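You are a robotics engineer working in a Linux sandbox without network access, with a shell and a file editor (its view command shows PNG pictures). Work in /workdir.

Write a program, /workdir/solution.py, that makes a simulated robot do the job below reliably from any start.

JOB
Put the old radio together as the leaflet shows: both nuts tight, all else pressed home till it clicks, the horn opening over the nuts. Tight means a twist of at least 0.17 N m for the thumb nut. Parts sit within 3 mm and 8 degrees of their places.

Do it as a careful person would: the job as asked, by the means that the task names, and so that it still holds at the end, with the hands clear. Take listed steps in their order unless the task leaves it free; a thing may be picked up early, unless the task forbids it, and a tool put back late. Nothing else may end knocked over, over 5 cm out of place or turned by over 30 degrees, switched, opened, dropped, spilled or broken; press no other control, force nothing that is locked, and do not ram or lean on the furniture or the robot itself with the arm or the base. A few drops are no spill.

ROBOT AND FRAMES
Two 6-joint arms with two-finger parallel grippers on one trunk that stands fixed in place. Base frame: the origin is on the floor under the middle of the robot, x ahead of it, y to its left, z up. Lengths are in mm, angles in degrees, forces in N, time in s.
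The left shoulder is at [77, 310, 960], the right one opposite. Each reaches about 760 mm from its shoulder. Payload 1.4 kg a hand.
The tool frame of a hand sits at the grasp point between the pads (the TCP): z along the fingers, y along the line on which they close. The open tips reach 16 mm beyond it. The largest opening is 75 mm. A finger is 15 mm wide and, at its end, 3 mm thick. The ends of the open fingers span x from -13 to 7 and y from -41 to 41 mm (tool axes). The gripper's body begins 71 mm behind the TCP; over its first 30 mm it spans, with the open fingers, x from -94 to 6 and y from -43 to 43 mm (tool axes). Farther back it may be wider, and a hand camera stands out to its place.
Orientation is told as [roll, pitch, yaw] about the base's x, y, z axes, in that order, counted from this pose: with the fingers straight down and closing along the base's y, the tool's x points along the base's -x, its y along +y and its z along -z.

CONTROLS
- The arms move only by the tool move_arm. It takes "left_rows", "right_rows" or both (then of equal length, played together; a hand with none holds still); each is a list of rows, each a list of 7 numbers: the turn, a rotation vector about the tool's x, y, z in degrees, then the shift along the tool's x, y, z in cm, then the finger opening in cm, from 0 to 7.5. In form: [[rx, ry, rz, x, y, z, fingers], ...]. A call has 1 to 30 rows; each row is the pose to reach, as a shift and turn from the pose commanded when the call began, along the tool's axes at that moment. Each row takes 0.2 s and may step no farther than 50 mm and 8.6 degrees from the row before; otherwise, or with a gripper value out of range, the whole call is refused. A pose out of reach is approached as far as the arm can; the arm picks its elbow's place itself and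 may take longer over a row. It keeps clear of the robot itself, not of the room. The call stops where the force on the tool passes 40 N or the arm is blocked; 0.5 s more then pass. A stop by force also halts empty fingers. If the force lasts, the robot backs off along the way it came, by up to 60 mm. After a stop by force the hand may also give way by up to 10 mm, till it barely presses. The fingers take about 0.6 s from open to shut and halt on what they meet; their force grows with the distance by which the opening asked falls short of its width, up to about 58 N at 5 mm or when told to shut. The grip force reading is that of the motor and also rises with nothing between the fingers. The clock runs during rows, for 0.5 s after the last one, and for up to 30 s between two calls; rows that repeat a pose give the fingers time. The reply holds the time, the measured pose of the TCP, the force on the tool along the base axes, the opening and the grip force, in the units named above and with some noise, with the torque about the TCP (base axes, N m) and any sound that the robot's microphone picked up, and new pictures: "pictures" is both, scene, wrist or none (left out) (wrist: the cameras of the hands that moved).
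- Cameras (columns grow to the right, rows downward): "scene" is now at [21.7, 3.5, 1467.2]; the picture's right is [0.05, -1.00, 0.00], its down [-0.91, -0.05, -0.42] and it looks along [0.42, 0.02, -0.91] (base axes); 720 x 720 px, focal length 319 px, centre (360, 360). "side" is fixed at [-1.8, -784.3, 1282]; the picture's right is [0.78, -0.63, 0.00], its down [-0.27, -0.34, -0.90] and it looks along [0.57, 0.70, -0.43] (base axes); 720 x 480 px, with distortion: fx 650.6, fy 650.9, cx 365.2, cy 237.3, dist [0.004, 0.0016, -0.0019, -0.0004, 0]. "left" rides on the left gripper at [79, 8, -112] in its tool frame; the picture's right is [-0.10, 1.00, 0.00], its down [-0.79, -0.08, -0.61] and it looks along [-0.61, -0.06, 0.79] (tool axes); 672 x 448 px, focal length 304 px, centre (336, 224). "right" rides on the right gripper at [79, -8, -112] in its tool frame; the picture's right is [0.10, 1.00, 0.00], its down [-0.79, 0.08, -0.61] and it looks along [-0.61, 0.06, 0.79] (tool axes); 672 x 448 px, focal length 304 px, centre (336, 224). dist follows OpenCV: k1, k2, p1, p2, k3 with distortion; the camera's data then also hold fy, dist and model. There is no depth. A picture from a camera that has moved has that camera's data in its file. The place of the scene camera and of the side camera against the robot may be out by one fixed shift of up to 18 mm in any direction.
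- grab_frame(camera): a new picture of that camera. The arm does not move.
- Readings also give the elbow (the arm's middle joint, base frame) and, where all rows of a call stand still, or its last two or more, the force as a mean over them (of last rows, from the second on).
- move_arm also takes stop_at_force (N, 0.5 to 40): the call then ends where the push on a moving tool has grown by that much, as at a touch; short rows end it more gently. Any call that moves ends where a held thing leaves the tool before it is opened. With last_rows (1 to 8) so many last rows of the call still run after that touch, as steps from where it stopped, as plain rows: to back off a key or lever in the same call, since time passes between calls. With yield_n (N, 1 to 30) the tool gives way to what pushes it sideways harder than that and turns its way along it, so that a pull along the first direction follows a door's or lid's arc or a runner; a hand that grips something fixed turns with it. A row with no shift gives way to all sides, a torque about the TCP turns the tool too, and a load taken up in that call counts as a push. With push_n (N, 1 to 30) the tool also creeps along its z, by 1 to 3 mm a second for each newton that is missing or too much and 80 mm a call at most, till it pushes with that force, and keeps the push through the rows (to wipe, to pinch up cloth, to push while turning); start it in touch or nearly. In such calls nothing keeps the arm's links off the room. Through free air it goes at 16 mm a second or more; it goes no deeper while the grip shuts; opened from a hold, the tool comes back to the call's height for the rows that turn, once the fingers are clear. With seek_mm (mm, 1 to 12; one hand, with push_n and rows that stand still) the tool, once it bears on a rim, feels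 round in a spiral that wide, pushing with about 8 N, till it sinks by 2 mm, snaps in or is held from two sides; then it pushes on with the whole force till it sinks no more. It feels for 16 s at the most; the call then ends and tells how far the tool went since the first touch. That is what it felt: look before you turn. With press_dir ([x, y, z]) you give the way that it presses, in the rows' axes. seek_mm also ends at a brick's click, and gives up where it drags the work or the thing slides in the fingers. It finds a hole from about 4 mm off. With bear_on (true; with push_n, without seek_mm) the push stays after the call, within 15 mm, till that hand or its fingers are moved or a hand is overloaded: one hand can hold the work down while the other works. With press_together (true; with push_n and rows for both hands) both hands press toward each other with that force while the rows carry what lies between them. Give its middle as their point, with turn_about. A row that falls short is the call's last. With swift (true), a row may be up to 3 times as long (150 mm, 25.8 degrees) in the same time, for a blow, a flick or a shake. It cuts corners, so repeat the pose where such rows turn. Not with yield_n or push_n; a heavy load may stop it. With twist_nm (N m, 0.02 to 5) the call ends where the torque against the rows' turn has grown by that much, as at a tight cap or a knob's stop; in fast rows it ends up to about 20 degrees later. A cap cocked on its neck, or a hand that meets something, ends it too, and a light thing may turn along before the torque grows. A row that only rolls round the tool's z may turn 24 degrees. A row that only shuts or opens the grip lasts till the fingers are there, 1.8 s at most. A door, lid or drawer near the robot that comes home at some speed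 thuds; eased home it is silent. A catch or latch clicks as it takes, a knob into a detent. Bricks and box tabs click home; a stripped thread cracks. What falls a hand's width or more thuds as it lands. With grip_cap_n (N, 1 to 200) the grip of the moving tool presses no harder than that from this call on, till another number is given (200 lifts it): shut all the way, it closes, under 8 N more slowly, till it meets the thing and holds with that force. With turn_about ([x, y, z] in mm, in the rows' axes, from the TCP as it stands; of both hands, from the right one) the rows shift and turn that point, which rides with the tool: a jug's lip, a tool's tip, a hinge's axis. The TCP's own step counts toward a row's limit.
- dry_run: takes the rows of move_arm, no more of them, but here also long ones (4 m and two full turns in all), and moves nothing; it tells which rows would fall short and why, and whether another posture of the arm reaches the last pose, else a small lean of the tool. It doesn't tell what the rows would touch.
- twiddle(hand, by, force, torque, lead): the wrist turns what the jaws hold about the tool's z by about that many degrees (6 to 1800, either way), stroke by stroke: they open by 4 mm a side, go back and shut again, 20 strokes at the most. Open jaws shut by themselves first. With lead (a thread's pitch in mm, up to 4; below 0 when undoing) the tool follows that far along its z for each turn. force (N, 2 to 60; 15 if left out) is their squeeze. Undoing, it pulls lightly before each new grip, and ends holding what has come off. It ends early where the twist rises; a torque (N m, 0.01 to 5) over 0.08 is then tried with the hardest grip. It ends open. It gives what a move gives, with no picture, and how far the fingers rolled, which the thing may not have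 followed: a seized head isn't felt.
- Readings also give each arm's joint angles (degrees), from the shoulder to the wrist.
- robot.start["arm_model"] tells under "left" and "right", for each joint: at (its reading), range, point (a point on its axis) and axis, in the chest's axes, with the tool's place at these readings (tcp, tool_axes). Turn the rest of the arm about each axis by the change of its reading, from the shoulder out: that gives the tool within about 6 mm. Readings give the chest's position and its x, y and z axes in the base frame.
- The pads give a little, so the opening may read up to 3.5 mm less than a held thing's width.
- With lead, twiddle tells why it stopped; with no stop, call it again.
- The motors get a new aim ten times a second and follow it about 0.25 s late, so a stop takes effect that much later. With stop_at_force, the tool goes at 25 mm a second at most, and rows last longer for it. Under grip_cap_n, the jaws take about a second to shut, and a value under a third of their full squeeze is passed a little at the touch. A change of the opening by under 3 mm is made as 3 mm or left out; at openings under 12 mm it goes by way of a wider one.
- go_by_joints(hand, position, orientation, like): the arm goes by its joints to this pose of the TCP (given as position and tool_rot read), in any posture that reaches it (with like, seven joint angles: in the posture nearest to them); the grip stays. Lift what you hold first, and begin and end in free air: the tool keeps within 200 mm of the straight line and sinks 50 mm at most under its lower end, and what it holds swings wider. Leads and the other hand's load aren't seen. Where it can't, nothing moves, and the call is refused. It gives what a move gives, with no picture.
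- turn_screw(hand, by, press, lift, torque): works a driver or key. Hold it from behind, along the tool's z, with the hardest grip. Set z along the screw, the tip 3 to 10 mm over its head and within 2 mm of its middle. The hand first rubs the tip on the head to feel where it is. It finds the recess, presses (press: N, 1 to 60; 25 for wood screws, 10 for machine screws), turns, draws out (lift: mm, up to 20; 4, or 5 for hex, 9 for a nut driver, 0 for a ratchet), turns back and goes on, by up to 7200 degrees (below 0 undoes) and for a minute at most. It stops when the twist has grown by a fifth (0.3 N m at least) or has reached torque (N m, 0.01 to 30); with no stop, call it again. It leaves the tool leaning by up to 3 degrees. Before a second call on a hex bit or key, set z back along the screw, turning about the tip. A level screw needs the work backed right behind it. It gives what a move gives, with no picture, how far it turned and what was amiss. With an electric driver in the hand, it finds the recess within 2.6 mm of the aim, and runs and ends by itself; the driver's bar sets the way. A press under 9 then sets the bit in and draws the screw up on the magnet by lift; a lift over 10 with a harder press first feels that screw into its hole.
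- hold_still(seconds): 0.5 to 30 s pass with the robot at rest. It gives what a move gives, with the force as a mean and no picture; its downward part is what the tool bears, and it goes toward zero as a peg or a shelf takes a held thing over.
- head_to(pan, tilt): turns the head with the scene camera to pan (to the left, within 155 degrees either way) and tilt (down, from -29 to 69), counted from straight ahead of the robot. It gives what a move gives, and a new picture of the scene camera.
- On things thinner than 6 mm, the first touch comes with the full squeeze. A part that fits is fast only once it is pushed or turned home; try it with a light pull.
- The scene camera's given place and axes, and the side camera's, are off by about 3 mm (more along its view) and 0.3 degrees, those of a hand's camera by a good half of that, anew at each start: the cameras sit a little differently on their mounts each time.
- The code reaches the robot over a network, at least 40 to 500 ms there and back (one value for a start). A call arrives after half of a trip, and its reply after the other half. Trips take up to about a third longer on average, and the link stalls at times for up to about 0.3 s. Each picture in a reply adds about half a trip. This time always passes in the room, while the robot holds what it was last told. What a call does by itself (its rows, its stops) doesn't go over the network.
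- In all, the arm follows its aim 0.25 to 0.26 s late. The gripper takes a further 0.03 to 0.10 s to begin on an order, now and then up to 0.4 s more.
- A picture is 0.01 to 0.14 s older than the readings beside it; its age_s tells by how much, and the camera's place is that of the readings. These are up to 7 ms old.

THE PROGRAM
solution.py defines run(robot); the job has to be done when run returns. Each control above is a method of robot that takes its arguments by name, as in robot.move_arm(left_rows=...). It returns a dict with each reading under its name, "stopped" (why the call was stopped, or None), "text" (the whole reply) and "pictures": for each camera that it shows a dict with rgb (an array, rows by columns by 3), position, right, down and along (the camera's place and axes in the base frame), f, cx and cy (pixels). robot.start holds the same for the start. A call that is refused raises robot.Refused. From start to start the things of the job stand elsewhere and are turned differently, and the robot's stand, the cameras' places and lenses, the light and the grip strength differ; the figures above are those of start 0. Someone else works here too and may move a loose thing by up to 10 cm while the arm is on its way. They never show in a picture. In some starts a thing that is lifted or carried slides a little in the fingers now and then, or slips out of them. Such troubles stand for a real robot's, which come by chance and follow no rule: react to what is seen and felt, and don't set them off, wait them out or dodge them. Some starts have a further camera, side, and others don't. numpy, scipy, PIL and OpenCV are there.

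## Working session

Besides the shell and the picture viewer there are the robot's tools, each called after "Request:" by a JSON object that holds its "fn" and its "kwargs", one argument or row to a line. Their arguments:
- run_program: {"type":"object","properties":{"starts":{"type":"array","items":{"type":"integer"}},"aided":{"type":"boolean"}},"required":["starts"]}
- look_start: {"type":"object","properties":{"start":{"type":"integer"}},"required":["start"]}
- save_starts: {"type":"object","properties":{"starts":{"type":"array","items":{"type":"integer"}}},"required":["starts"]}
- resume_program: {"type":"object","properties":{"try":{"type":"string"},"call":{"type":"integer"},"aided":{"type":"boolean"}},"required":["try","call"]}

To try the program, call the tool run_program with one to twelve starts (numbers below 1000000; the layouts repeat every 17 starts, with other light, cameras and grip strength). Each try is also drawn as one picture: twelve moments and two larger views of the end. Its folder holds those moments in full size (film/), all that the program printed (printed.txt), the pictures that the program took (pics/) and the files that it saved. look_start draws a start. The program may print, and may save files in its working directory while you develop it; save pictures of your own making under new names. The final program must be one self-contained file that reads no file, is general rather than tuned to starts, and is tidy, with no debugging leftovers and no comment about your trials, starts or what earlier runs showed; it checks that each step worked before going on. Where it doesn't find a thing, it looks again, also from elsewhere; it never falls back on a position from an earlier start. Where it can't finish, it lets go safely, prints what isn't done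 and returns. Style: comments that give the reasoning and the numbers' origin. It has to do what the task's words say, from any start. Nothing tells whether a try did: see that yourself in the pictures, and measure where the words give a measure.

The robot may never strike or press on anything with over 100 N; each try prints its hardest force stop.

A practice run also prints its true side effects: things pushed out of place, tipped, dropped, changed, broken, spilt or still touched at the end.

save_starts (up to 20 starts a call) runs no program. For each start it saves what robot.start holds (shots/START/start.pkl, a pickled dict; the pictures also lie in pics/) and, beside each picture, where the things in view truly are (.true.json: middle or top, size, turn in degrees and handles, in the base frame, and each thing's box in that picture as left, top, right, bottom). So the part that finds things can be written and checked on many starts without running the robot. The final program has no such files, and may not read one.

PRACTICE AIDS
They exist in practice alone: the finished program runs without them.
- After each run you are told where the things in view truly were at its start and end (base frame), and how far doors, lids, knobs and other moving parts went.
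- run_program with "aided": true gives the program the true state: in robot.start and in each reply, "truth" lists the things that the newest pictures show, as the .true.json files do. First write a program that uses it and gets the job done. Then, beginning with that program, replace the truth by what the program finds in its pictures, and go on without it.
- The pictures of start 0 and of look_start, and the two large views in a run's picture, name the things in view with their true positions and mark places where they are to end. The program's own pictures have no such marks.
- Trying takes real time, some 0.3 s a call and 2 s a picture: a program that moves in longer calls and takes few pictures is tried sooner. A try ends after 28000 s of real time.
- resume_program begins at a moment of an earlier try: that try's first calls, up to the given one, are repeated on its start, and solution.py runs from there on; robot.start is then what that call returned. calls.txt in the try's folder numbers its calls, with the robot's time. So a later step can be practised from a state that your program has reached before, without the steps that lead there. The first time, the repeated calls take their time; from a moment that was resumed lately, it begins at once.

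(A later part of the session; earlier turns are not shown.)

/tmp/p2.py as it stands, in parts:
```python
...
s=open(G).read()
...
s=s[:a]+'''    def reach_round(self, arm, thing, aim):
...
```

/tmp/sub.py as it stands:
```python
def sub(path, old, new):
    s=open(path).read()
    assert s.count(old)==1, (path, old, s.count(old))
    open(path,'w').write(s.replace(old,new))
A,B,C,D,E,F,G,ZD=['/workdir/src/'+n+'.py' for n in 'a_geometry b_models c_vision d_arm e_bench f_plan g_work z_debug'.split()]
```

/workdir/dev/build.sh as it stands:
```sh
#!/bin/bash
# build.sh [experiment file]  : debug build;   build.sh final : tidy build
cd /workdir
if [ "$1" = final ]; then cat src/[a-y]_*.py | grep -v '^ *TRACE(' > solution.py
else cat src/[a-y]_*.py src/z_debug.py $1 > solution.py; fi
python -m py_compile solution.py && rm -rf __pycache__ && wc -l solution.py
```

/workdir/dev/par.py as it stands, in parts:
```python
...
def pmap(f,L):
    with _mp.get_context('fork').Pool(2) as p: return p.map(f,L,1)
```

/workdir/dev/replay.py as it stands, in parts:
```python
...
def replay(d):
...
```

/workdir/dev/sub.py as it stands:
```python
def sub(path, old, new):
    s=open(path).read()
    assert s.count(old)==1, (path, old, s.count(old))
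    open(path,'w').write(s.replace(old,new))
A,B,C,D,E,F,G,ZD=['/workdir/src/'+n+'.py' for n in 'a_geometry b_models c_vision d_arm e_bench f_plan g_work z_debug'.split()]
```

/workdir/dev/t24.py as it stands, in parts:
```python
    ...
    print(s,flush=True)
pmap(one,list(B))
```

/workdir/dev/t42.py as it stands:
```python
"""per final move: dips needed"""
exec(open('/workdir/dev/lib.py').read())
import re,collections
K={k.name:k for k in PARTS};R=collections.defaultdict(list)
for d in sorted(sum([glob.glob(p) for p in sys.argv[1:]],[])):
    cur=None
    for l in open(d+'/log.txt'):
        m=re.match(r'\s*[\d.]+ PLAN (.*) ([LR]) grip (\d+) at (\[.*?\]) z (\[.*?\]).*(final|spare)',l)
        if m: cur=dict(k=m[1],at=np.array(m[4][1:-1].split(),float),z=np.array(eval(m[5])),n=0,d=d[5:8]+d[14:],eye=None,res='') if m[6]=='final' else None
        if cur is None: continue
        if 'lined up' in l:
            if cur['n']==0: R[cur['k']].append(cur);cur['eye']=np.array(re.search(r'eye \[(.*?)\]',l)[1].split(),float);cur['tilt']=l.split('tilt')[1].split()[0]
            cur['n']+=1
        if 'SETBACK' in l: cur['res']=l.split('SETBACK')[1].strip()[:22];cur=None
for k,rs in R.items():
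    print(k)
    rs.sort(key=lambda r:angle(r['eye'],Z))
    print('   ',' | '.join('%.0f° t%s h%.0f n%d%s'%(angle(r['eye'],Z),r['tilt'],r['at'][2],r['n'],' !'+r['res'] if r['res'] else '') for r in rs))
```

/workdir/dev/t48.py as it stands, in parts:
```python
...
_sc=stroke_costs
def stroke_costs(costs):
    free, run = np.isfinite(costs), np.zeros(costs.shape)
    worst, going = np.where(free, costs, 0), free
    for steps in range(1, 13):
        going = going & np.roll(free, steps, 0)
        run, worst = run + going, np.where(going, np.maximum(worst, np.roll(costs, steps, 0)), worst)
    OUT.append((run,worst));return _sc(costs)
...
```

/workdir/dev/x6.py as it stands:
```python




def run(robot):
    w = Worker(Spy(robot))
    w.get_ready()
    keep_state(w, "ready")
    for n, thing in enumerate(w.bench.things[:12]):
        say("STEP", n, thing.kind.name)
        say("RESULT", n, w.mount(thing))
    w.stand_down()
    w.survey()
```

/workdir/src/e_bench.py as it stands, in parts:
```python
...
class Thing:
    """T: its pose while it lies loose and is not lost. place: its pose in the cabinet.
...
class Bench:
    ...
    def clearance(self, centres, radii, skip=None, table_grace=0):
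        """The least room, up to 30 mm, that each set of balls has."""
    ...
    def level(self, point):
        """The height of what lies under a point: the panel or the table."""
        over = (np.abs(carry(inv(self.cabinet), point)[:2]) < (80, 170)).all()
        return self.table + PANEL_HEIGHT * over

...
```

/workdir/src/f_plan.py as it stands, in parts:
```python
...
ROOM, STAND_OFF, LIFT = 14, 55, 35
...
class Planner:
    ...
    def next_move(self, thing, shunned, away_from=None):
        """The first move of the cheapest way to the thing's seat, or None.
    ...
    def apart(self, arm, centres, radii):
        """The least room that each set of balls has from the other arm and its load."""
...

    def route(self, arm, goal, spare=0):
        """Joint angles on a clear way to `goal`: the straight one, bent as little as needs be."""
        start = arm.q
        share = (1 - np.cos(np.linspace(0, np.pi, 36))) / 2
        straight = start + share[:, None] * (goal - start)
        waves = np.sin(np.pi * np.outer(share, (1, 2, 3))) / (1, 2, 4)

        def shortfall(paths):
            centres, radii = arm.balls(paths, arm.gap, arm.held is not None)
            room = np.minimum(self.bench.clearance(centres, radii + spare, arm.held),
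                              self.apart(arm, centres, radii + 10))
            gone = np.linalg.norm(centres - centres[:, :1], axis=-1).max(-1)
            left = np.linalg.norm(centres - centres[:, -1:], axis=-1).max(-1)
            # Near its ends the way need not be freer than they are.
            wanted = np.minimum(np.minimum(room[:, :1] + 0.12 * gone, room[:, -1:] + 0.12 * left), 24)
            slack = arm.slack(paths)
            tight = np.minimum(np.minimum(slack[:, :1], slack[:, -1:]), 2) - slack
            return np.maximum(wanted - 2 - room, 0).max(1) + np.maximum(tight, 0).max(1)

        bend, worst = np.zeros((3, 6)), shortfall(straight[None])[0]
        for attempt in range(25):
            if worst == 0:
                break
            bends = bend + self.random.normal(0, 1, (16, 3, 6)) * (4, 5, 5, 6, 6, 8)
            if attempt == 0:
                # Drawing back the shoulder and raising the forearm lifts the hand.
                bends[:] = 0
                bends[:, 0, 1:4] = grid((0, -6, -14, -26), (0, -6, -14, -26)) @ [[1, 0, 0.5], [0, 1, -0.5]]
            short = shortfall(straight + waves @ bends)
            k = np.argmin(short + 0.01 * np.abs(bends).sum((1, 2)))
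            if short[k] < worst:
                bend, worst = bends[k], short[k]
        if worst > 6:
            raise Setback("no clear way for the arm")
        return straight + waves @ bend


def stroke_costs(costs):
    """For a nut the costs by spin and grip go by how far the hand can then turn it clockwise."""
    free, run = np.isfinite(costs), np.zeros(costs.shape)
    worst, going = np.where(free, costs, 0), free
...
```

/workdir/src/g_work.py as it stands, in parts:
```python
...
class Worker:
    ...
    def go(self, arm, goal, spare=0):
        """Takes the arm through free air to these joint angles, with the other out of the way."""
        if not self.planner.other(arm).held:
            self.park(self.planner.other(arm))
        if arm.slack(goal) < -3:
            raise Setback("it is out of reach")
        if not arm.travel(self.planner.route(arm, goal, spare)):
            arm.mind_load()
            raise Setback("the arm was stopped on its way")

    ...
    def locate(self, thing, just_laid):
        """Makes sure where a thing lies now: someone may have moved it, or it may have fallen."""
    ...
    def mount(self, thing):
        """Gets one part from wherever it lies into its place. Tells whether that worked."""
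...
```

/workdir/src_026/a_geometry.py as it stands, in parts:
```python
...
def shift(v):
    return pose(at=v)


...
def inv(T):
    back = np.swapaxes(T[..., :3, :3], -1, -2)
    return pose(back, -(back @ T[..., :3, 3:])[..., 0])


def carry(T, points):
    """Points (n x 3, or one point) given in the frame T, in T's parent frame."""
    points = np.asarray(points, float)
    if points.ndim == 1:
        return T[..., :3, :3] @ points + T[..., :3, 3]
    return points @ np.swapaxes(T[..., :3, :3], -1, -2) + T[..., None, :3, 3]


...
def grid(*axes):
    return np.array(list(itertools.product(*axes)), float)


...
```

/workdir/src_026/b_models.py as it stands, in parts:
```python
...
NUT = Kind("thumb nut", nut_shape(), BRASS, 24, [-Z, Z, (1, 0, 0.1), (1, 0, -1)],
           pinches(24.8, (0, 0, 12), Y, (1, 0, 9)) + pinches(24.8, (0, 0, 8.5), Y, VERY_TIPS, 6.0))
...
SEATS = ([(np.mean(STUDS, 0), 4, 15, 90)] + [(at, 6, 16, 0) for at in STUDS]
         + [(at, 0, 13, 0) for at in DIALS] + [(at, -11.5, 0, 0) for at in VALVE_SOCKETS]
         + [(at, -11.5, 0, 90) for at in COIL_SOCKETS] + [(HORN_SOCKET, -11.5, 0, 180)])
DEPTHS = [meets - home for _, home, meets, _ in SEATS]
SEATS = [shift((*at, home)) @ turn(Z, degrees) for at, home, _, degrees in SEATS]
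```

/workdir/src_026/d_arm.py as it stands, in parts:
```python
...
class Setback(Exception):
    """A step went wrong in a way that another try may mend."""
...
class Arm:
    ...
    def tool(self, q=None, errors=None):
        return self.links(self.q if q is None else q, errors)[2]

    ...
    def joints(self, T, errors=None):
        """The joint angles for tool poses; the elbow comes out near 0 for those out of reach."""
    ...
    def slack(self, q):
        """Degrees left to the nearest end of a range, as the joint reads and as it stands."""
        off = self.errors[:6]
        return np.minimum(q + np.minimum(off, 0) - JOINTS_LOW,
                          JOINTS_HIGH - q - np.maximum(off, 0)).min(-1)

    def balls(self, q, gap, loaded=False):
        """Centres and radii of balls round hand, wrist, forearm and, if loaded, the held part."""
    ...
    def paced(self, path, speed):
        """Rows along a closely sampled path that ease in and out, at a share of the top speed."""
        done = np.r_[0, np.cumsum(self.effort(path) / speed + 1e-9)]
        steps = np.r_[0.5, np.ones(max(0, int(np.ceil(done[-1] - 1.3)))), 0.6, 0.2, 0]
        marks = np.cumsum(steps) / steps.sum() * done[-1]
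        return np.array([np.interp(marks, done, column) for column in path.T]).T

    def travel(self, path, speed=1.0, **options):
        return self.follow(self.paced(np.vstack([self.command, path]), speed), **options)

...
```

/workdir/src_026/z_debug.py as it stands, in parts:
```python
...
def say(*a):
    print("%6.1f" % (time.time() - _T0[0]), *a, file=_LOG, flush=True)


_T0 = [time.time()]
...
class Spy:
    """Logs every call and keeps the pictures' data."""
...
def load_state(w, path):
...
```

```bash
cd /workdir; cat > dev/t49.py <<'EOF'
"""peak heights of carries"""
import os;os.environ['OMP_NUM_THREADS']='1';os.environ['OPENBLAS_NUM_THREADS']='1'
exec(open('/workdir/dev/lib.py').read());exec(open('/workdir/dev/replay.py').read());from par import pmap
B=pickle.load(open('dev/benches.pkl','rb'))
class QArm(Arm):
    _q=np.array([0,0,90,80,0,0.]);q=property(lambda s:s._q);opening=25.0
def one(d):
    b=Bench();b.cabinet,b.table,b.wall,b.rim,Ts=B[d];b.wall-=10
    for th,T in zip(b.things,Ts): th.T=T
    arms=[QArm(_R,'left'),QArm(_R,'right')]
    for a in arms: a.errors[8]=b.table-740;a._q=a.parked
    P=Planner(b,arms);s=d[-8:];out=[]
    for n,(th,seat) in enumerate(zip(b.things[:9],SEATS)):
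        m=P.next_move(th,0) if th.T is not None else None
        if m:
            a=m.arm;G=th.kind.grips[m.grip];a._q=a.joints(shift(LIFT*Z)@m.start@G);a.held=th;a.grip=inv(G);th.T=None;a.gap=0
            goal=a.joints(shift((DEPTHS[n]+14 if m.final else LIFT)*Z)@m.end@G);t0=time.time()
            try:
                path=P.route(a,goal);dt=time.time()-t0
                pts=carry(a.tool(path)@a.grip,th.kind.shape.sparse);low=pts[...,2].min(1)
                fall=low-np.array([b.level(p.mean(0)) for p in pts]);rows=a.paced(path,1);L=len(rows)
                pts=carry(a.tool(rows)@a.grip,th.kind.shape.sparse);fr=pts[...,2].min(1)-b.table
                s+=' %.0f/%.0f%s'%(low.max()-b.table,fr.mean(),'' if m.final else 's');out.append((low.max()-b.table,fr.mean(),dt,L))
            except Setback: s+=' X'
            a._q=a.parked;a.held=None
        th.T=None;th.place=seat
    print(s,flush=True);return out
R=np.array(sum(pmap(one,list(B)[::2]),[]));print(R.mean(0),R.max(0))
EOF
time python dev/t49.py
```

```text
_start10 112/91 142/109 98/82 200/136 144/108 362/205 300/184 53/41s 330/207
_start17 114/92 279/172 99/84 148/108 150/108 78/60s 59/48s 65/48s 64/50s
_start19 444/249 154/116 220/137s 207/129 121/94 210/135 61/49s 58/48s 37/36s
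_start21 114/92 121/97 99/83 119/94 147/106 38/37s 271/159s 284/159s 439/223s
_start23 232/131 113/93 168/123 283/162 260/190 95/54s 62/48s 317/160 413/207
_start25 378/219 117/94 96/81 116/92 256/161 124/84 397/204 124/83s 35/28s
_start28 120/96 130/99 123/98 123/95 125/97 140/104 52/45s 243/139s 43/36s
_start31 99/82 100/82 112/91 121/94 51/42s 317/197 133/82s 60/48s
[163.68 108.63   0.04  19.1 ] [444.48 248.7    0.16  37.  ]
real	0m16.270s
user	0m27.041s
sys	0m0.482s
```

```bash
cd /workdir; cat > /tmp/e3.py <<'EOF'
exec(open('/workdir/dev/sub.py').read())
s=open(F).read()
a=s.index('    def route(self, arm, goal, spare=0):');b=s.index('def stroke_costs')
s=s[:a]+'''    def route(self, arm, goal, spare=0):
        """Joint angles on a clear way to `goal`: the straight one, bent as little as needs be."""
        share = (1 - np.cos(np.linspace(0, np.pi, 36))) / 2
        way = arm.q + share[:, None] * (goal - arm.q)
        waves = np.sin(np.pi * np.outer(share, (1, 2, 3))) / (1, 2, 4)

        def placed(q):
            centres, radii = arm.balls(q, arm.gap, arm.held is not None)
            return centres, np.minimum(self.bench.clearance(centres, radii + spare, arm.held),
                                       self.apart(arm, centres, radii + 10))

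        def shortfall(q):
            """By how many mm of room, and degrees of the joints' ranges, these poses fall short."""
            centres, room = placed(q)
            # Near its ends the way need not be freer than they are.
            wanted = np.min([there + 0.12 * np.linalg.norm(centres - end, axis=-1).max(-1)
                             for end, there in zip(*ends)], 0)
            tight = min(arm.slack(arm.q), arm.slack(goal), 2) - arm.slack(q)
            return np.maximum(np.minimum(wanted, 24) - 2 - room, 0) + np.maximum(tight, 0)

        ends = placed(way[[0, -1]])
        if arm.held:
            # What slips from the fingers should not fall far, so a load goes only as high as it must.
            tools = np.repeat(arm.tool(way)[None], 30, 0)
            first, last = tools[0, [0, -1], 2, 3]
            tools[..., 2, 3] = min(first, last) + 10 * np.arange(30)[:, None]
            needs = tools[shortfall(arm.joints(tools)).argmin(0), 0, 2, 3]
            tools[0, :, 2, 3] = arch(share, np.r_[first, needs[1:-1], last])
            low = arm.joints(tools[0])
            if shortfall(low).max() < 1:
                return low
        bend, worst = np.zeros((3, 6)), shortfall(way).max()
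        for attempt in range(25):
            if worst == 0:
                break
            bends = bend + self.random.normal(0, 1, (16, 3, 6)) * (4, 5, 5, 6, 6, 8)
            if attempt == 0:
                # Drawing back the shoulder and raising the forearm lifts the hand.
                bends[:] = 0
                bends[:, 0, 1:4] = grid((0, -6, -14, -26), (0, -6, -14, -26)) @ [[1, 0, 0.5], [0, 1, -0.5]]
            short = shortfall(way + waves @ bends).max(1)
            k = np.argmin(short + 0.01 * np.abs(bends).sum((1, 2)))
            if short[k] < worst:
                bend, worst = bends[k], short[k]
        if worst > 6:
            raise Setback("no clear way for the arm")
        return way + waves @ bend


def arch(places, heights):
    """The heights of a string drawn tight over these ones."""
    a, b, at = np.ix_(*[range(len(places))] * 3)
    shares = (places[at] - places[a]) / np.maximum(places[b] - places[a], 1e-9)
    return np.where((a <= at) & (at <= b), heights[a] + shares * (heights[b] - heights[a]), 0).max((0, 1))


'''+s[b:]
open(F,'w').write(s)
EOF
python /tmp/e3.py; time python dev/t49.py
```

```text
_start10 104/86 115/79 95/69 124/103 115/90 85/68 164/108 41/35s 144/105
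_start17 95/83 105/91 95/77 114/91 115/92 55/45s 45/40s 35/33s 42/36s
_start19 105/95 95/88 95/67s 95/88 114/91 115/96 45/42s 45/43s 35/35s
_start21 104/84 105/82 95/75 95/84 115/93 35/35s 106/84s 73/58s 86/62s
_start23 95/91 95/83 95/85 115/98 383/201 35/33s 45/42s 164/105 153/110
_start25 104/91 105/82 95/70 113/91 114/98 85/63 115/92 53/46s 36/33s
_start31 95/82 95/80 103/82 115/88 35/32s 164/108 65/48s 39/37s
_start28 104/89 105/88 105/86 114/93 115/87 96/81 44/40s 86/65s 46/41s
[95.38 75.69  0.06 17.76] [383.05 201.14   0.16  40.  ]
real	0m16.615s
user	0m28.077s
sys	0m0.378s
```

```bash
cd /workdir; cat > /tmp/e4.py <<'EOF'
exec(open('/workdir/dev/sub.py').read())
sub(F, '''            tools = np.repeat(arm.tool(way)[None], 30, 0)
            first, last = tools[0, [0, -1], 2, 3]
            tools[..., 2, 3] = min(first, last) + 10 * np.arange(30)[:, None]
            needs = tools[shortfall(arm.joints(tools)).argmin(0), 0, 2, 3]
            tools[0, :, 2, 3] = arch(share, np.r_[first, needs[1:-1], last])
            low = arm.joints(tools[0])
            if shortfall(low).max() < 1:
                return low
''', '''            tools = arm.tool(way)
            trials, (first, last) = np.repeat(tools[None], 30, 0), tools[[0, -1], 2, 3]
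            trials[..., 2, 3] = min(first, last) + 10 * np.arange(30)[:, None]
            needs = trials[shortfall(arm.joints(trials)).argmin(0), 0, 2, 3]
            # The arm cuts corners by up to 15 mm, so it rises that much sooner and sinks that much later.
            needs = (needs * (cdist(tools[:, :2, 3], tools[:, :2, 3]) < 15)).max(1)
            tools[:, 2, 3] = arch(share, np.r_[first, needs[1:-1], last])
            low = arm.paced(arm.joints(tools), 0.2)
            if shortfall(low).max() < 2:
                return low
''')
sub(G, '''        if not arm.travel(self.planner.route(arm, goal, spare)):
''', '''        if not arm.travel(self.planner.route(arm, goal, spare), 0.6 if arm.held else 1):
''')
EOF
python /tmp/e4.py; sed -i 's/list(B)\[::2\]/list(B)/; s/b.things\[:9\]/b.things[:12]/' dev/t49.py; time python dev/t49.py
```

```text
_start10 105/90 115/80 95/70 124/105 115/90 86/70 164/109 42/37s 330/207 99/89 45/43s 56/41s
_start15 103/89 95/86 125/101 95/84 115/89 65/55s 35/35s 116/92 170/132 45/42s 35/34s 83/54s
_start18 95/89 135/111 199/136 425/236 264/165 36/35s 162/102 35/35s 101/82 160/135 85/75
_start19 105/96 95/89 95/69s 95/89 114/92 115/98 45/43s 45/43s 35/35s 95/70s 165/113s 288/171
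_start17 95/85 105/96 95/79 114/94 115/93 55/46s 45/41s 35/34s 44/38s 35/34s 154/117 38/37s
_start20 105/95 105/84 55/47s 95/87 114/99 98/80 144/99 184/122s 49/43s 96/79 45/41s 85/74
_start21 105/88 105/86 95/76 95/86 115/95 36/35s 106/87s 74/61s 87/65s 45/42s 99/81 48/36s
_start22 104/95 95/83 95/87 215/138 211/140 97/81 45/42s 121/93 163/107s 91/71 99/89 85/76
_start23 95/91 95/86 95/86 115/99 383/201 55/39s 45/42s 164/106 153/115 109/78 35/35s 85/73
_start24 95/82 105/84 95/82 104/87 115/92 85/69 35/35s 57/46s 368/230 94/77 146/103 182/126s
_start25 104/95 105/88 95/71 113/91 114/101 85/65 116/98 53/47s 38/36s 142/100 343/204 48/35s
_start26 105/90 95/84 115/97 95/88 214/147 45/42s 65/50s 172/107 185/115 84/66 35/32s 85/76
_start28 105/93 105/92 105/89 114/94 115/89 98/84 45/41s 86/67s 46/42s 84/73 127/95 60/38s
_start29 125/103 105/89 95/75 125/103 95/85 97/81 174/137 85/60s 35/34s 64/49s 162/107 52/39s
_start33 95/85 135/99 65/49s 210/130 164/120 55/46s 164/111 51/41s 120/93 84/72 75/54s 85/75
_start31 95/84 95/82 105/86 115/91 45/36s 164/112 65/49s 39/37s 93/71 45/41s 95/59s
[105.83  82.09   0.07  17.47] [424.91 235.86   0.23  40.  ]
real	1m33.404s
user	2m35.391s
sys	0m11.683s
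```

```bash
cd /workdir; cp src/f_plan.py /tmp/f_keep.py; python - <<'EOF'
exec(open('/workdir/dev/sub.py').read())
sub(F,'''                return low
''','''                return low
            print('   fail',arm.held.kind.name,shortfall(low).max().round(1),shortfall(low).argmax(),len(low),'slack',arm.slack(low).min().round(1),low[arm.slack(low).argmin()].round(),'peak',(needs.max()-self.bench.table).round(),'best',shortfall(arm.joints(trials)).min(0).max().round(1))
''')
EOF
sed -i 's/for d in B\]/for d in B]/; s/pmap(one,list(B))/pmap(one,[d for d in B if len(sys.argv)==1 or d[-2:] in sys.argv[1:]])/' dev/t49.py; python dev/t49.py 10 18 19 22 23 24 25 26 33| cut -c1-200; cp /tmp/f_keep.py src/f_plan.py
```

```text
   fail thumb nut 3.3 6 66 slack 43.4 [  5.  23.  95.  45.   5. -16.] peak 156.0 best 0.0
   fail brown knob 9.4 29 70 slack -2.9 [-16.  41.  54.  91.  18.  70.] peak 237.0 best 7.2
   fail cream knob 9.2 39 81 slack 2.4 [  3.  52.  29.  86.  13. -42.] peak 238.0 best 8.4
_start18 95/89 135/111 199/136 425/236 264/165 36/35s 162/102 35/35s 101/82 160/135 85/75
   fail horn 19.7 32 117 slack -4.1 [ 17.  63.  22.  79. -22. -73.] peak 314.0 best 17.1
_start19 105/96 95/89 95/69s 95/89 114/92 115/98 45/43s 45/43s 35/35s 95/70s 165/113s 288/171
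   fail silver valve 4.3 106 121 slack -2.3 [15. 69. 23. 75. 38. 94.] peak 195.0 best 0.0
_start10 105/90 115/80 95/70 124/105 115/90 86/70 164/109 42/37s 330/207 99/89 45/43s 56/41s
   fail cream knob 23.3 45 82 slack -8.1 [-13.  58.  18.  95.   0.  -2.] peak 238.0 best 24.1
   fail silver valve 18.1 51 112 slack -0.4 [-30.  64.  25.  75.   1.  -6.] peak 156.0 best 18.2
_start22 104/95 95/83 95/87 215/138 211/140 97/81 45/42s 121/93 163/107s 91/71 99/89 85/76
   fail cream knob 7.1 80 173 slack -5.1 [-1. 43. 49. 93.  1. -9.] peak 227.0 best 7.0
_start23 95/91 95/86 95/86 115/99 383/201 55/39s 45/42s 164/106 153/115 109/78 35/35s 85/73
   fail silver valve 8.2 40 120 slack -6.2 [ 53.  74.  20.  67. -30. -59.] peak 165.0 best 4.5
_start24 95/82 105/84 95/82 104/87 115/92 85/69 35/35s 57/46s 368/230 94/77 146/103 182/126s
   fail blue coil 5.5 117 133 slack -3.5 [ -7.  58.  36.  92. -60.  66.] peak 212.0 best 3.4
_start25 104/95 105/88 95/71 113/91 114/101 85/65 116/98 53/47s 38/36s 142/100 343/204 48/35s
   fail silver valve 27.8 43 112 slack -25.8 [ -7.  68.   0.  84. -13. -52.] peak 205.0 best 27.8
_start26 105/90 95/84 115/97 95/88 214/147 45/42s 65/50s 172/107 185/115 84/66 35/32s 85/76
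   fail brown knob 2.9 6 53 slack 34.4 [38. 52. 60. 38.  3. -5.] peak 138.0 best 0.0
_start33 95/85 135/99 65/49s 210/130 164/120 55/46s 164/111 51/41s 120/93 84/72 75/54s 85/75
[118.25  88.9    0.08  17.93] [424.91 235.86   0.32  40.  ]
```

```bash
cd /workdir; cat > /tmp/e5.py <<'EOF'
exec(open('/workdir/dev/sub.py').read())
s=open(F).read()
a=s.index('        ends = placed(way[[0, -1]])');b=s.index('def arch(')
s=s[:a]+'''        def lowered(way):
            """The same way, but only as high as it must be; None if that is not clear."""
            tools = arm.tool(way)
            trials, (first, last) = np.repeat(tools[None], 30, 0), tools[[0, -1], 2, 3]
            trials[..., 2, 3] = min(first, last) + 10 * np.arange(30)[:, None]
            needs = trials[shortfall(arm.joints(trials)).argmin(0), 0, 2, 3]
            # The arm cuts corners by up to 15 mm, so it rises that much sooner and sinks later.
            needs = (needs * (cdist(tools[:, :2, 3], tools[:, :2, 3]) < 15)).max(1)
            tools[:, 2, 3] = arch(share, np.r_[first, needs[1:-1], last])
            way = arm.paced(arm.joints(tools), 0.2)
            return way if shortfall(way).max() < 4.5 else None

        ends = placed(way[[0, -1]])
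        # What slips from the fingers should not fall far.
        if arm.held and (low := lowered(way)) is not None:
            return low
        bend, worst = np.zeros((3, 6)), shortfall(way).max()
        for attempt in range(25):
            if worst == 0:
                break
            bends = bend + self.random.normal(0, 1, (16, 3, 6)) * (4, 5, 5, 6, 6, 8)
            if attempt == 0:
                # Drawing back the shoulder and raising the forearm lifts the hand.
                bends[:] = 0
                bends[:, 0, 1:4] = grid((0, -6, -14, -26), (0, -6, -14, -26)) @ [[1, 0, 0.5], [0, 1, -0.5]]
            short = shortfall(way + waves @ bends).max(1)
            k = np.argmin(short + 0.01 * np.abs(bends).sum((1, 2)))
            if short[k] < worst:
                bend, worst = bends[k], short[k]
        if worst > 6:
            raise Setback("no clear way for the arm")
        low = lowered(way + waves @ bend) if arm.held else None
        return way + waves @ bend if low is None else low


'''+s[b:]
open(F,'w').write(s)
EOF
python /tmp/e5.py; python dev/t49.py 10 18 19 22 23 24 25 26 33| cut -c1-200
```

```text
_start18 95/89 135/111 135/112 195/134 211/147 36/35s 162/102 35/35s 101/82 160/135 85/75
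_start19 105/96 95/89 95/69s 95/89 114/92 115/98 45/43s 45/43s 35/35s 95/70s 165/113s 158/118
_start10 105/90 115/80 95/70 124/105 115/90 86/70 164/109 42/37s 145/113 99/89 45/43s 56/41s
_start22 104/95 95/83 95/87 215/138 192/126 97/81 45/42s 121/93 157/104s 91/71 99/89 85/76
_start23 95/91 95/86 95/86 115/99 232/140 55/39s 45/42s 164/106 153/115 109/78 35/35s 85/73
_start24 95/82 105/84 95/82 104/87 115/92 85/69 35/35s 57/46s 167/121 94/77 146/103 182/126s
_start25 104/95 105/88 95/71 113/91 114/101 85/65 116/98 53/47s 38/36s 142/100 153/97 48/35s
_start26 105/90 95/84 115/97 95/88 214/147 45/42s 65/50s 172/107 122/92 84/66 35/32s 85/76
_start33 95/85 135/99 65/49s 115/102 164/120 55/46s 164/111 51/41s 120/93 84/72 75/54s 85/75
[105.28  82.92   0.08  17.81] [231.85 147.5    0.36  40.  ]
```

```bash
cd /workdir; sed -i 's/return way if shortfall(way).max() < 4.5 else None/return way if shortfall(way).max() < 3 else None/' src/f_plan.py; for d in runs/02[4-6]_*; do case $d in *53) continue;; esac; echo "$d $(tail -1 $d/log.txt | awk '{print $1}') :: $(awk '/STEP/{s=$4" "$5} /SETBACK/{$1="";$2=""; printf "[%s:%s] ", s, $0}' $d/log.txt | cut -c1-400)"; done; python dev/t42.py 'runs/026_*' | cut -c1-200
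```

```text
runs/024_start55 1881.6 :: [horn :  the fingers met something] 
runs/024_start56 1814.7 :: [thumb nut:  it is not where it was] [brown knob:  it did not find its hole] 
runs/024_start57 1646.0 :: 
runs/024_start58 1875.6 :: [cream knob:  it is not where it was] [silver valve:  the way is out of reach] 
runs/025_start48 1611.5 :: [green coil:  the fingers met something] 
runs/025_start49 1941.2 :: [horn :  it slipped out of the fingers] 
runs/025_start59 1712.1 :: [blue coil:  the fingers did not close on it as they should] [blue coil:  the fingers did not close on it as they should] 
runs/025_start60 2032.6 :: [red valve:  it did not find its hole] [gold valve:  the fingers met something] [silver valve:  the fingers met something] [silver valve:  the fingers met something] 
runs/026_start50 2821.7 :: [silver valve:  it slipped out of the fingers] 
runs/026_start51 3551.5 :: [blue coil:  it slipped out of the fingers] [blue coil:  it slipped out of the fingers] 
runs/026_start52 2603.3 :: [thumb nut:  it slipped out of the fingers] [thumb nut:  the fingers did not close on it as they should] 
runs/026_start54 2124.0 :: [thumb nut:  no hand's camera gets a view of it] [thumb nut:  no hand's camera gets a view of it] [thumb nut:  no hand's camera gets a view of it] [thumb nut:  no hand's camera gets a view of it] [thumb nut:  no hand's camera gets a view of it] 
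runs/026_start62 3095.3 :: [thumb nut:  it slipped out of the fingers] [thumb nut:  it is not to be found] [thumb nut:  it is not to be found] [thumb nut:  it is not to be found] [thumb nut:  it is not to be found] 
runs/026_start65 2772.1 :: 
runs/026_start67 3168.8 :: [thumb nut:  it is not where it was] [green coil:  it did not find its hole] 
link
    36° t10 h22 n3 | 37° t9 h22 n1 | 44° t19 h22 n1 | 44° t18 h22 n1 | 44° t19 h22 n1 | 45° t20 h22 n1 | 46° t20 h22 n1 | 46° t20 h22 n1
thumb nut
    4° t27 h20 n3 | 26° t2 h21 n1 | 29° t0 h21 n1 | 37° t10 h21 n1 | 44° t20 h21 n1 | 45° t19 h21 n1 | 46° t20 h21 n1 | 46° t20 h21 n1 | 47° t21 h21 n1 | 47° t21 h21 n1 | 54° t30 h20 n3 | 55° t31 h20 
brown knob
    11° t20 h22 n1 | 43° t19 h23 n1 | 45° t21 h23 n2 | 53° t30 h23 n1 | 54° t30 h23 n1 | 55° t30 h23 n1 | 61° t39 h22 n1
cream knob
    45° t22 h23 n2 | 45° t22 h23 n4 | 46° t22 h23 n2 | 47° t22 h23 n1 | 48° t22 h23 n1 | 50° t26 h23 n3 | 56° t32 h23 n3
red valve
    19° t61 h51 n1 | 19° t60 h51 n1 | 31° t10 h53 n1 | 52° t39 h52 n1 | 55° t42 h52 n1 | 58° t50 h52 n2 | 59° t50 h52 n1 | 60° t49 h52 n1
silver valve
    3° t39 h52 n3 !its place is not to be | 4° t40 h52 n1 !its place is not to be | 8° t48 h52 n2 !it sits so in the fing | 43° t27 h52 n2 | 52° t39 h52 n2 | 53° t40 h52 n1 | 59° t50 h52 n1 | 60° t50 
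gold valve
    41° t27 h52 n2 | 52° t39 h52 n1 | 53° t38 h52 n1 | 55° t41 h52 n2 | 58° t48 h52 n1 | 59° t48 h52 n1 | 60° t49 h52 n1 | 70° t61 h51 n1
green coil
    20° t60 h55 n1 | 28° t58 h56 n1 | 30° t63 h49 n1 | 32° t60 h56 n19 !it did not find its ho | 64° t59 h59 n1 | 66° t61 h58 n2 | 66° t59 h59 n1 | 67° t62 h58 n2
blue coil
    23° t57 h57 n1 | 61° t51 h60 n1 | 64° t60 h58 n1 | 64° t61 h58 n1 | 65° t62 h58 n7 | 65° t60 h58 n2 | 65° t60 h58 n1 | 65° t61 h58 n2
horn
    3° t19 h122 n1 !its plug is not to be  | 11° t51 h47 n2 | 11° t51 h47 n1 | 11° t50 h47 n1 | 12° t51 h47 n2 | 27° t39 h148 n1 | 35° t74 h150 n1 | 36° t77 h150 n1
```

```bash
cd /workdir; grep STATE runs/026_start54/log.txt | head -2; cat > dev/x11.py <<'EOF'


def run(robot):
    w = Worker(Spy(robot))
    load_state(w, "/workdir/runs/026_start54/state_ready.pkl")
    for n in (1, 2):
        say("STEP", n)
        w.locate(w.bench.things[n], False)
        say("RESULT", n, w.bench.things[n].T[:3, 3], w.bench.things[n].mistakes)
    # a thing that is nowhere: goes through every fallback
    ghost = Thing(NUT)
    w.bench.things.append(ghost)
    say("STEP ghost")
    try:
        w.locate(ghost, False)
        say("RESULT ghost", ghost.T[:3, 3], ghost.mistakes)
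    except Setback as e:
        say("SETBACK", e, ghost.mistakes)
EOF
python - <<'EOF'
s=open('/workdir/dev/x6.py').read()
s=s.replace('''        say("RESULT", n, w.mount(thing))
''','''        ok = w.mount(thing)
        say("RESULT", n, ok)
        if not ok or time.time() - _T0[0] > 4500:
            break
''');open('/workdir/dev/x6.py','w').write(s)
EOF
dev/build.sh dev/x11.py
```

```text
 130.0 STATE ready call 33
 176.6 STATE lined0 call 47
2831 solution.py
```

Request:
{"fn": "resume_program", "kwargs": {
  "try": "026_start54",
  "call": 33
}}

```text
start 54: the program ran to its end; ended at 162 s after 22 calls; force stops 0; side effects: none; picture: runs/027_start54/film.png
truly, at the start (base frame, mm): radio cabinet middle [536.0, -20.0, 779.0], turned -90.0 degrees; brass link middle [448.0, -253.0, 749.0], turned 37.0 degrees; thumb nut middle [381.0, -201.0, 748.0], turned -16.0 degrees; thumb nut middle [452.0, -355.0, 748.0], turned 131.0 degrees; radio knob middle [371.0, -67.0, 751.0], turned -130.0 degrees; radio knob middle [379.0, -287.0, 751.0], turned -81.0 degrees; radio valve middle [570.0, 262.0, 757.0], turned 27.0 degrees; radio valve middle [515.0, 448.0, 757.0], turned 11.0 degrees; radio valve middle [395.0, 144.0, 757.0], turned 96.0 degrees; radio valve middle [316.0, 277.0, 757.0], turned 48.0 degrees; tuning coil middle [492.0, 365.0, 748.0], turned 143.0 degrees; tuning coil middle [489.0, 262.0, 748.0], turned 139.0 degrees; speaker horn middle [555.0, -338.0, 841.0], turned -97.0 degrees; coil holder middle [420.0, 295.0, 750.0], turned -90.0 degrees
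truly, at the end (base frame, mm): radio cabinet middle [536.0, -20.0, 779.0], turned -90.0 degrees; brass link middle [448.0, -253.0, 749.0], turned 37.0 degrees; thumb nut middle [381.0, -201.0, 748.0], turned -16.0 degrees; thumb nut middle [452.0, -355.0, 748.0], turned 131.0 degrees; radio knob middle [371.0, -67.0, 751.0], turned -130.0 degrees; radio knob middle [379.0, -287.0, 751.0], turned -81.0 degrees; radio valve middle [570.0, 262.0, 757.0], turned 27.0 degrees; radio valve middle [515.0, 448.0, 757.0], turned 11.0 degrees; radio valve middle [395.0, 144.0, 757.0], turned 96.0 degrees; radio valve middle [316.0, 277.0, 757.0], turned 48.0 degrees; tuning coil middle [492.0, 365.0, 748.0], turned 143.0 degrees; tuning coil middle [489.0, 262.0, 748.0], turned 139.0 degrees; speaker horn middle [555.0, -338.0, 841.0], turned -97.0 degrees; latch leaflet middle [759.0, -220.0, 873.0], turned 90.0 degrees; coil holder middle [420.0, 295.0, 750.0], turned -90.0 degrees
```

```bash
cd /workdir; grep -v " loose" runs/027_start54/log.txt | cut -c1-200; grep -n "loose" runs/027_start54/log.txt | awk '$5>0.45' | tail -22 | cut -c1-140
```

```text
  81.3 STEP 1
  90.3   stray 78 [ 381.  -206.8  751.2]
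  90.3   stray 39 [379.6 124.5 751.2]
  90.4 survey #1 cabinet [540.3 -27.3 815.2] [ 0.  -0.  -0.4] []
  97.4    look 4
  98.2 RESULT 1 [ 449.5 -361.3  751.3] []
  98.2 STEP 2
 106.1   stray 78 [ 381.  -206.8  751.2]
 106.1   stray 39 [379.7 125.2 751.2]
 106.2 survey #9 cabinet [540.3 -27.3 815.2] [ 0.  -0.  -0.4] []
 114.4    look 8
 122.7    look 10
 136.8    look 13
 137.5 RESULT 2 [ 380.9 -207.5  751. ] [array([638.9, 251.5, 759.7])]
 137.5 STEP ghost
 146.4   stray 78 [ 381.  -206.8  751.2]
 146.4   stray 39 [379.6 124.5 751.2]
 146.5 survey #65 cabinet [540.3 -27.3 815.2] [ 0.  -0.  -0.4] []
 157.4    look 17
 165.0    look 19
 180.4    look 22
 181.2 RESULT ghost [ 377.9 -206.   751.1] [array([640.6, 247.8, 761.2])]
6:  97.6    loose #2 0.88 102.42 1.00 [ 449.5 -361.3  751.3] z [-0.0, -0.0, 1.0]
7:  97.6    loose #3 0.89 104.32 0.90 [ 449.5 -361.2  751.1] z [-0.0, -0.0, 1.0]
8:  97.7    loose #4 0.68 96.27 0.75 [ 450.4 -359.6  768.7] z [0.0, 0.0, -1.0]
19: 114.6    loose #10 0.91 254.33 1.00 [612.1 275.7 762.3] z [-0.89, -0.44, 0.11]
44: 122.9    loose #34 0.96 284.27 1.00 [613.3 275.2 762. ] z [-0.89, -0.44, 0.11]
69: 137.0    loose #58 0.91 104.73 1.00 [ 380.9 -207.5  751. ] z [-0.0, 0.0, 1.0]
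70: 137.0    loose #59 0.91 106.84 0.90 [ 380.9 -207.4  751.2] z [-0.01, -0.0, 1.0]
71: 137.1    loose #60 0.68 96.86 0.75 [ 382.8 -207.6  768.6] z [0.0, -0.0, -1.0]
72: 137.2    loose #61 0.47 79.39 0.75 [ 372.4 -206.   763.3] z [0.99, -0.15, 0.0]
82: 157.6    loose #66 0.92 282.65 1.00 [614.2 275.8 761.1] z [-0.89, -0.45, 0.11]
107: 165.1    loose #90 0.85 258.05 1.00 [614.2 276.4 760.6] z [-0.89, -0.44, 0.11]
108: 165.2    loose #91 0.90 266.42 0.80 [613.8 273.8 756.4] z [-0.89, -0.42, 0.15]
133: 180.6    loose #115 0.92 108.74 1.00 [ 377.9 -206.   751.1] z [-0.0, -0.0, 1.0]
134: 180.7    loose #116 0.93 107.81 0.90 [ 377.9 -206.   751.1] z [-0.0, -0.0, 1.0]
135: 180.7    loose #117 0.74 101.96 0.75 [ 379.2 -204.2  768.6] z [-0.0, 0.0, -1.0]
```

```bash
cd /workdir; dev/build.sh dev/x6.py; rm -rf src_028; cp -r src src_028
```

```text
2829 solution.py
```

Request:
{"fn": "run_program", "kwargs": {
  "starts": [70,71,79,75]
}}

```text
start 70: the program ran to its end; ended at 2486 s after 1001 calls; force stops 0; side effects: none; picture: runs/028_start70/film.png
truly, at the start (base frame, mm): radio cabinet middle [533.0, 34.0, 779.0], turned 88.0 degrees; brass link middle [384.0, -111.0, 749.0], turned 39.0 degrees; thumb nut middle [364.0, -177.0, 748.0], turned 101.0 degrees; thumb nut middle [439.0, -265.0, 748.0], turned 51.0 degrees; radio knob middle [376.0, 38.0, 751.0], turned -134.0 degrees; radio knob middle [388.0, -280.0, 751.0], turned -3.0 degrees; radio valve middle [608.0, 280.0, 783.0], turned -76.0 degrees; radio valve middle [515.0, 278.0, 757.0], turned -178.0 degrees; radio valve middle [372.0, 204.0, 757.0], turned 175.0 degrees; radio valve middle [555.0, 408.0, 757.0], turned -122.0 degrees; tuning coil middle [358.0, 345.0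, 748.0], turned -98.0 degrees; tuning coil middle [394.0, 123.0, 748.0], turned -24.0 degrees; speaker horn middle [583.0, -358.0, 789.0], turned 175.0 degrees; coil holder middle [420.0, 295.0, 750.0], turned -90.0 degrees
truly, at the end (base frame, mm): radio cabinet middle [533.0, 34.0, 779.0], turned 88.0 degrees; brass link middle [580.0, 150.0, 817.0], turned 88.0 degrees; thumb nut middle [580.0, 178.0, 819.0], turned 151.0 degrees; thumb nut middle [578.0, 120.0, 819.0], turned 140.0 degrees; radio knob middle [574.0, -2.0, 816.0], turned 172.0 degrees; radio knob middle [576.0, 63.0, 816.0], turned 81.0 degrees; radio valve middle [487.0, -100.0, 836.0], turned -58.0 degrees; radio valve middle [493.0, 79.0, 836.0], turned 79.0 degrees; radio valve middle [491.0, 20.0, 836.0], turned 88.0 degrees; radio valve middle [489.0, -40.0, 836.0], turned 98.0 degrees; tuning coil middle [570.0, -107.0, 831.0], turned -93.0 degrees; tuning coil middle [572.0, -59.0, 831.0], turned -92.0 degrees; speaker horn middle [492.0, 158.0, 893.0], turned 86.0 degrees; coil holder middle [420.0, 295.0, 750.0], turned -90.0 degrees
blue coil: the way is out of reach

start 71: the program ran to its end; ended at 1553 s after 740 calls; force stops 0; side effects: none; picture: runs/028_start71/film.png
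truly, at the start (base frame, mm): radio cabinet middle [536.0, -20.0, 779.0], turned -90.0 degrees; brass link middle [448.0, -253.0, 749.0], turned 37.0 degrees; thumb nut middle [381.0, -201.0, 748.0], turned -16.0 degrees; thumb nut middle [452.0, -355.0, 748.0], turned 131.0 degrees; radio knob middle [371.0, -67.0, 751.0], turned -130.0 degrees; radio knob middle [379.0, -287.0, 751.0], turned -81.0 degrees; radio valve middle [570.0, 262.0, 757.0], turned 27.0 degrees; radio valve middle [515.0, 448.0, 757.0], turned 11.0 degrees; radio valve middle [395.0, 144.0, 757.0], turned 96.0 degrees; radio valve middle [316.0, 277.0, 757.0], turned 48.0 degrees; tuning coil middle [492.0, 365.0, 748.0], turned 143.0 degrees; tuning coil middle [489.0, 262.0, 748.0], turned 139.0 degrees; speaker horn middle [555.0, -338.0, 841.0], turned -97.0 degrees; coil holder middle [420.0, 295.0, 750.0], turned -90.0 degrees
truly, at the end (base frame, mm): radio cabinet middle [535.0, -20.0, 779.0], turned -91.0 degrees; brass link middle [492.0, -138.0, 817.0], turned 90.0 degrees; thumb nut middle [492.0, -108.0, 819.0], turned 7.0 degrees; thumb nut middle [492.0, -166.0, 819.0], turned -34.0 degrees; radio knob middle [494.0, 15.0, 816.0], turned -26.0 degrees; radio knob middle [493.0, -50.0, 816.0], turned -123.0 degrees; radio valve middle [579.0, 114.0, 836.0], turned 90.0 degrees; radio valve middle [577.0, -66.0, 836.0], turned 161.0 degrees; radio valve middle [578.0, -5.0, 836.0], turned -171.0 degrees; radio valve middle [578.0, 54.0, 836.0], turned -153.0 degrees; tuning coil middle [495.0, 120.0, 831.0], turned 90.0 degrees; tuning coil middle [494.0, 72.0, 831.0], turned 89.0 degrees; speaker horn middle [580.0, -143.0, 893.0], turned -89.0 degrees; coil holder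 middle [420.0, 294.0, 750.0], turned -91.0 degrees

start 79: the program ran to its end; ended at 2405 s after 1205 calls; force stops 0; side effects: none; picture: runs/028_start79/film.png
truly, at the start (base frame, mm): radio cabinet middle [585.0, 60.0, 779.0], turned -90.0 degrees; brass link middle [567.0, -196.0, 749.0], turned 160.0 degrees; thumb nut middle [415.0, 57.0, 748.0], turned 31.0 degrees; thumb nut middle [440.0, -65.0, 748.0], turned -102.0 degrees; radio knob middle [431.0, -249.0, 751.0], turned -61.0 degrees; radio knob middle [388.0, -160.0, 751.0], turned -99.0 degrees; radio valve middle [379.0, 325.0, 757.0], turned -15.0 degrees; radio valve middle [441.0, 491.0, 757.0], turned 163.0 degrees; radio valve middle [432.0, 125.0, 756.0], turned -159.0 degrees; radio valve middle [625.0, 311.0, 757.0], turned 108.0 degrees; tuning coil middle [468.0, 239.0, 755.0], turned 61.0 degrees; tuning coil middle [434.0, 191.0, 748.0], turned -118.0 degrees; speaker horn middle [608.0, -344.0, 789.0], turned 0.0 degrees; coil holder middle [470.0, 345.0, 750.0], turned -90.0 degrees
truly, at the end (base frame, mm): radio cabinet middle [585.0, 60.0, 779.0], turned -90.0 degrees; brass link middle [543.0, -58.0, 817.0], turned 90.0 degrees; thumb nut middle [544.0, -28.0, 819.0], turned -61.0 degrees; thumb nut middle [544.0, -86.0, 819.0], turned -3.0 degrees; radio knob middle [543.0, 95.0, 816.0], turned -74.0 degrees; radio knob middle [544.0, 30.0, 816.0], turned -55.0 degrees; radio valve middle [627.0, 195.0, 836.0], turned 106.0 degrees; radio valve middle [627.0, 135.0, 836.0], turned -158.0 degrees; radio valve middle [628.0, 75.0, 836.0], turned -155.0 degrees; radio valve middle [627.0, 15.0, 836.0], turned 150.0 degrees; tuning coil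 middle [543.0, 200.0, 831.0], turned 90.0 degrees; tuning coil middle [543.0, 152.0, 831.0], turned 88.0 degrees; speaker horn middle [632.0, -62.0, 893.0], turned -89.0 degrees; coil holder middle [470.0, 345.0, 750.0], turned -90.0 degrees
thumb nut: it slipped out of the fingers
thumb nut: it does not take to its thread
thumb nut: the fingers did not close on it as they should

start 75: the program ran to its end; ended at 1702 s after 795 calls; force stops 0; side effects: none; picture: runs/028_start75/film.png
truly, at the start (base frame, mm): radio cabinet middle [586.0, 13.0, 779.0], turned -89.0 degrees; brass link middle [386.0, -116.0, 749.0], turned -97.0 degrees; thumb nut middle [654.0, -226.0, 748.0], turned 16.0 degrees; thumb nut middle [407.0, -330.0, 748.0], turned -11.0 degrees; radio knob middle [408.0, 58.0, 751.0], turned 45.0 degrees; radio knob middle [420.0, -278.0, 751.0], turned -141.0 degrees; radio valve middle [541.0, 440.0, 757.0], turned 35.0 degrees; radio valve middle [423.0, 138.0, 757.0], turned -18.0 degrees; radio valve middle [382.0, 319.0, 757.0], turned 28.0 degrees; radio valve middle [441.0, 426.0, 757.0], turned 86.0 degrees; tuning coil middle [563.0, 294.0, 748.0], turned -120.0 degrees; tuning coil middle [413.0, 223.0, 748.0], turned -90.0 degrees; speaker horn middle [605.0, -375.0, 789.0], turned 139.0 degrees; coil holder middle [470.0, 295.0, 750.0], turned -90.0 degrees
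truly, at the end (base frame, mm): radio cabinet middle [584.0, 13.0, 779.0], turned -90.0 degrees; brass link middle [542.0, -105.0, 817.0], turned -90.0 degrees; thumb nut middle [542.0, -133.0, 819.0], turned 62.0 degrees; thumb nut middle [542.0, -75.0, 819.0], turned -23.0 degrees; radio knob middle [542.0, 48.0, 816.0], turned 18.0 degrees; radio knob middle [542.0, -17.0, 816.0], turned -162.0 degrees; radio valve middle [626.0, 148.0, 836.0], turned 107.0 degrees; radio valve middle [624.0, 89.0, 836.0], turned 169.0 degrees; radio valve middle [627.0, 29.0, 836.0], turned -159.0 degrees; radio valve middle [625.0, -31.0, 836.0], turned -179.0 degrees; tuning coil middle [542.0, 153.0, 831.0], turned 91.0 degrees; tuning coil middle [542.0, 105.0, 831.0], turned 91.0 degrees; speaker horn middle [630.0, -108.0, 893.0], turned -88.0 degrees
cream knob: it is not where it was
```

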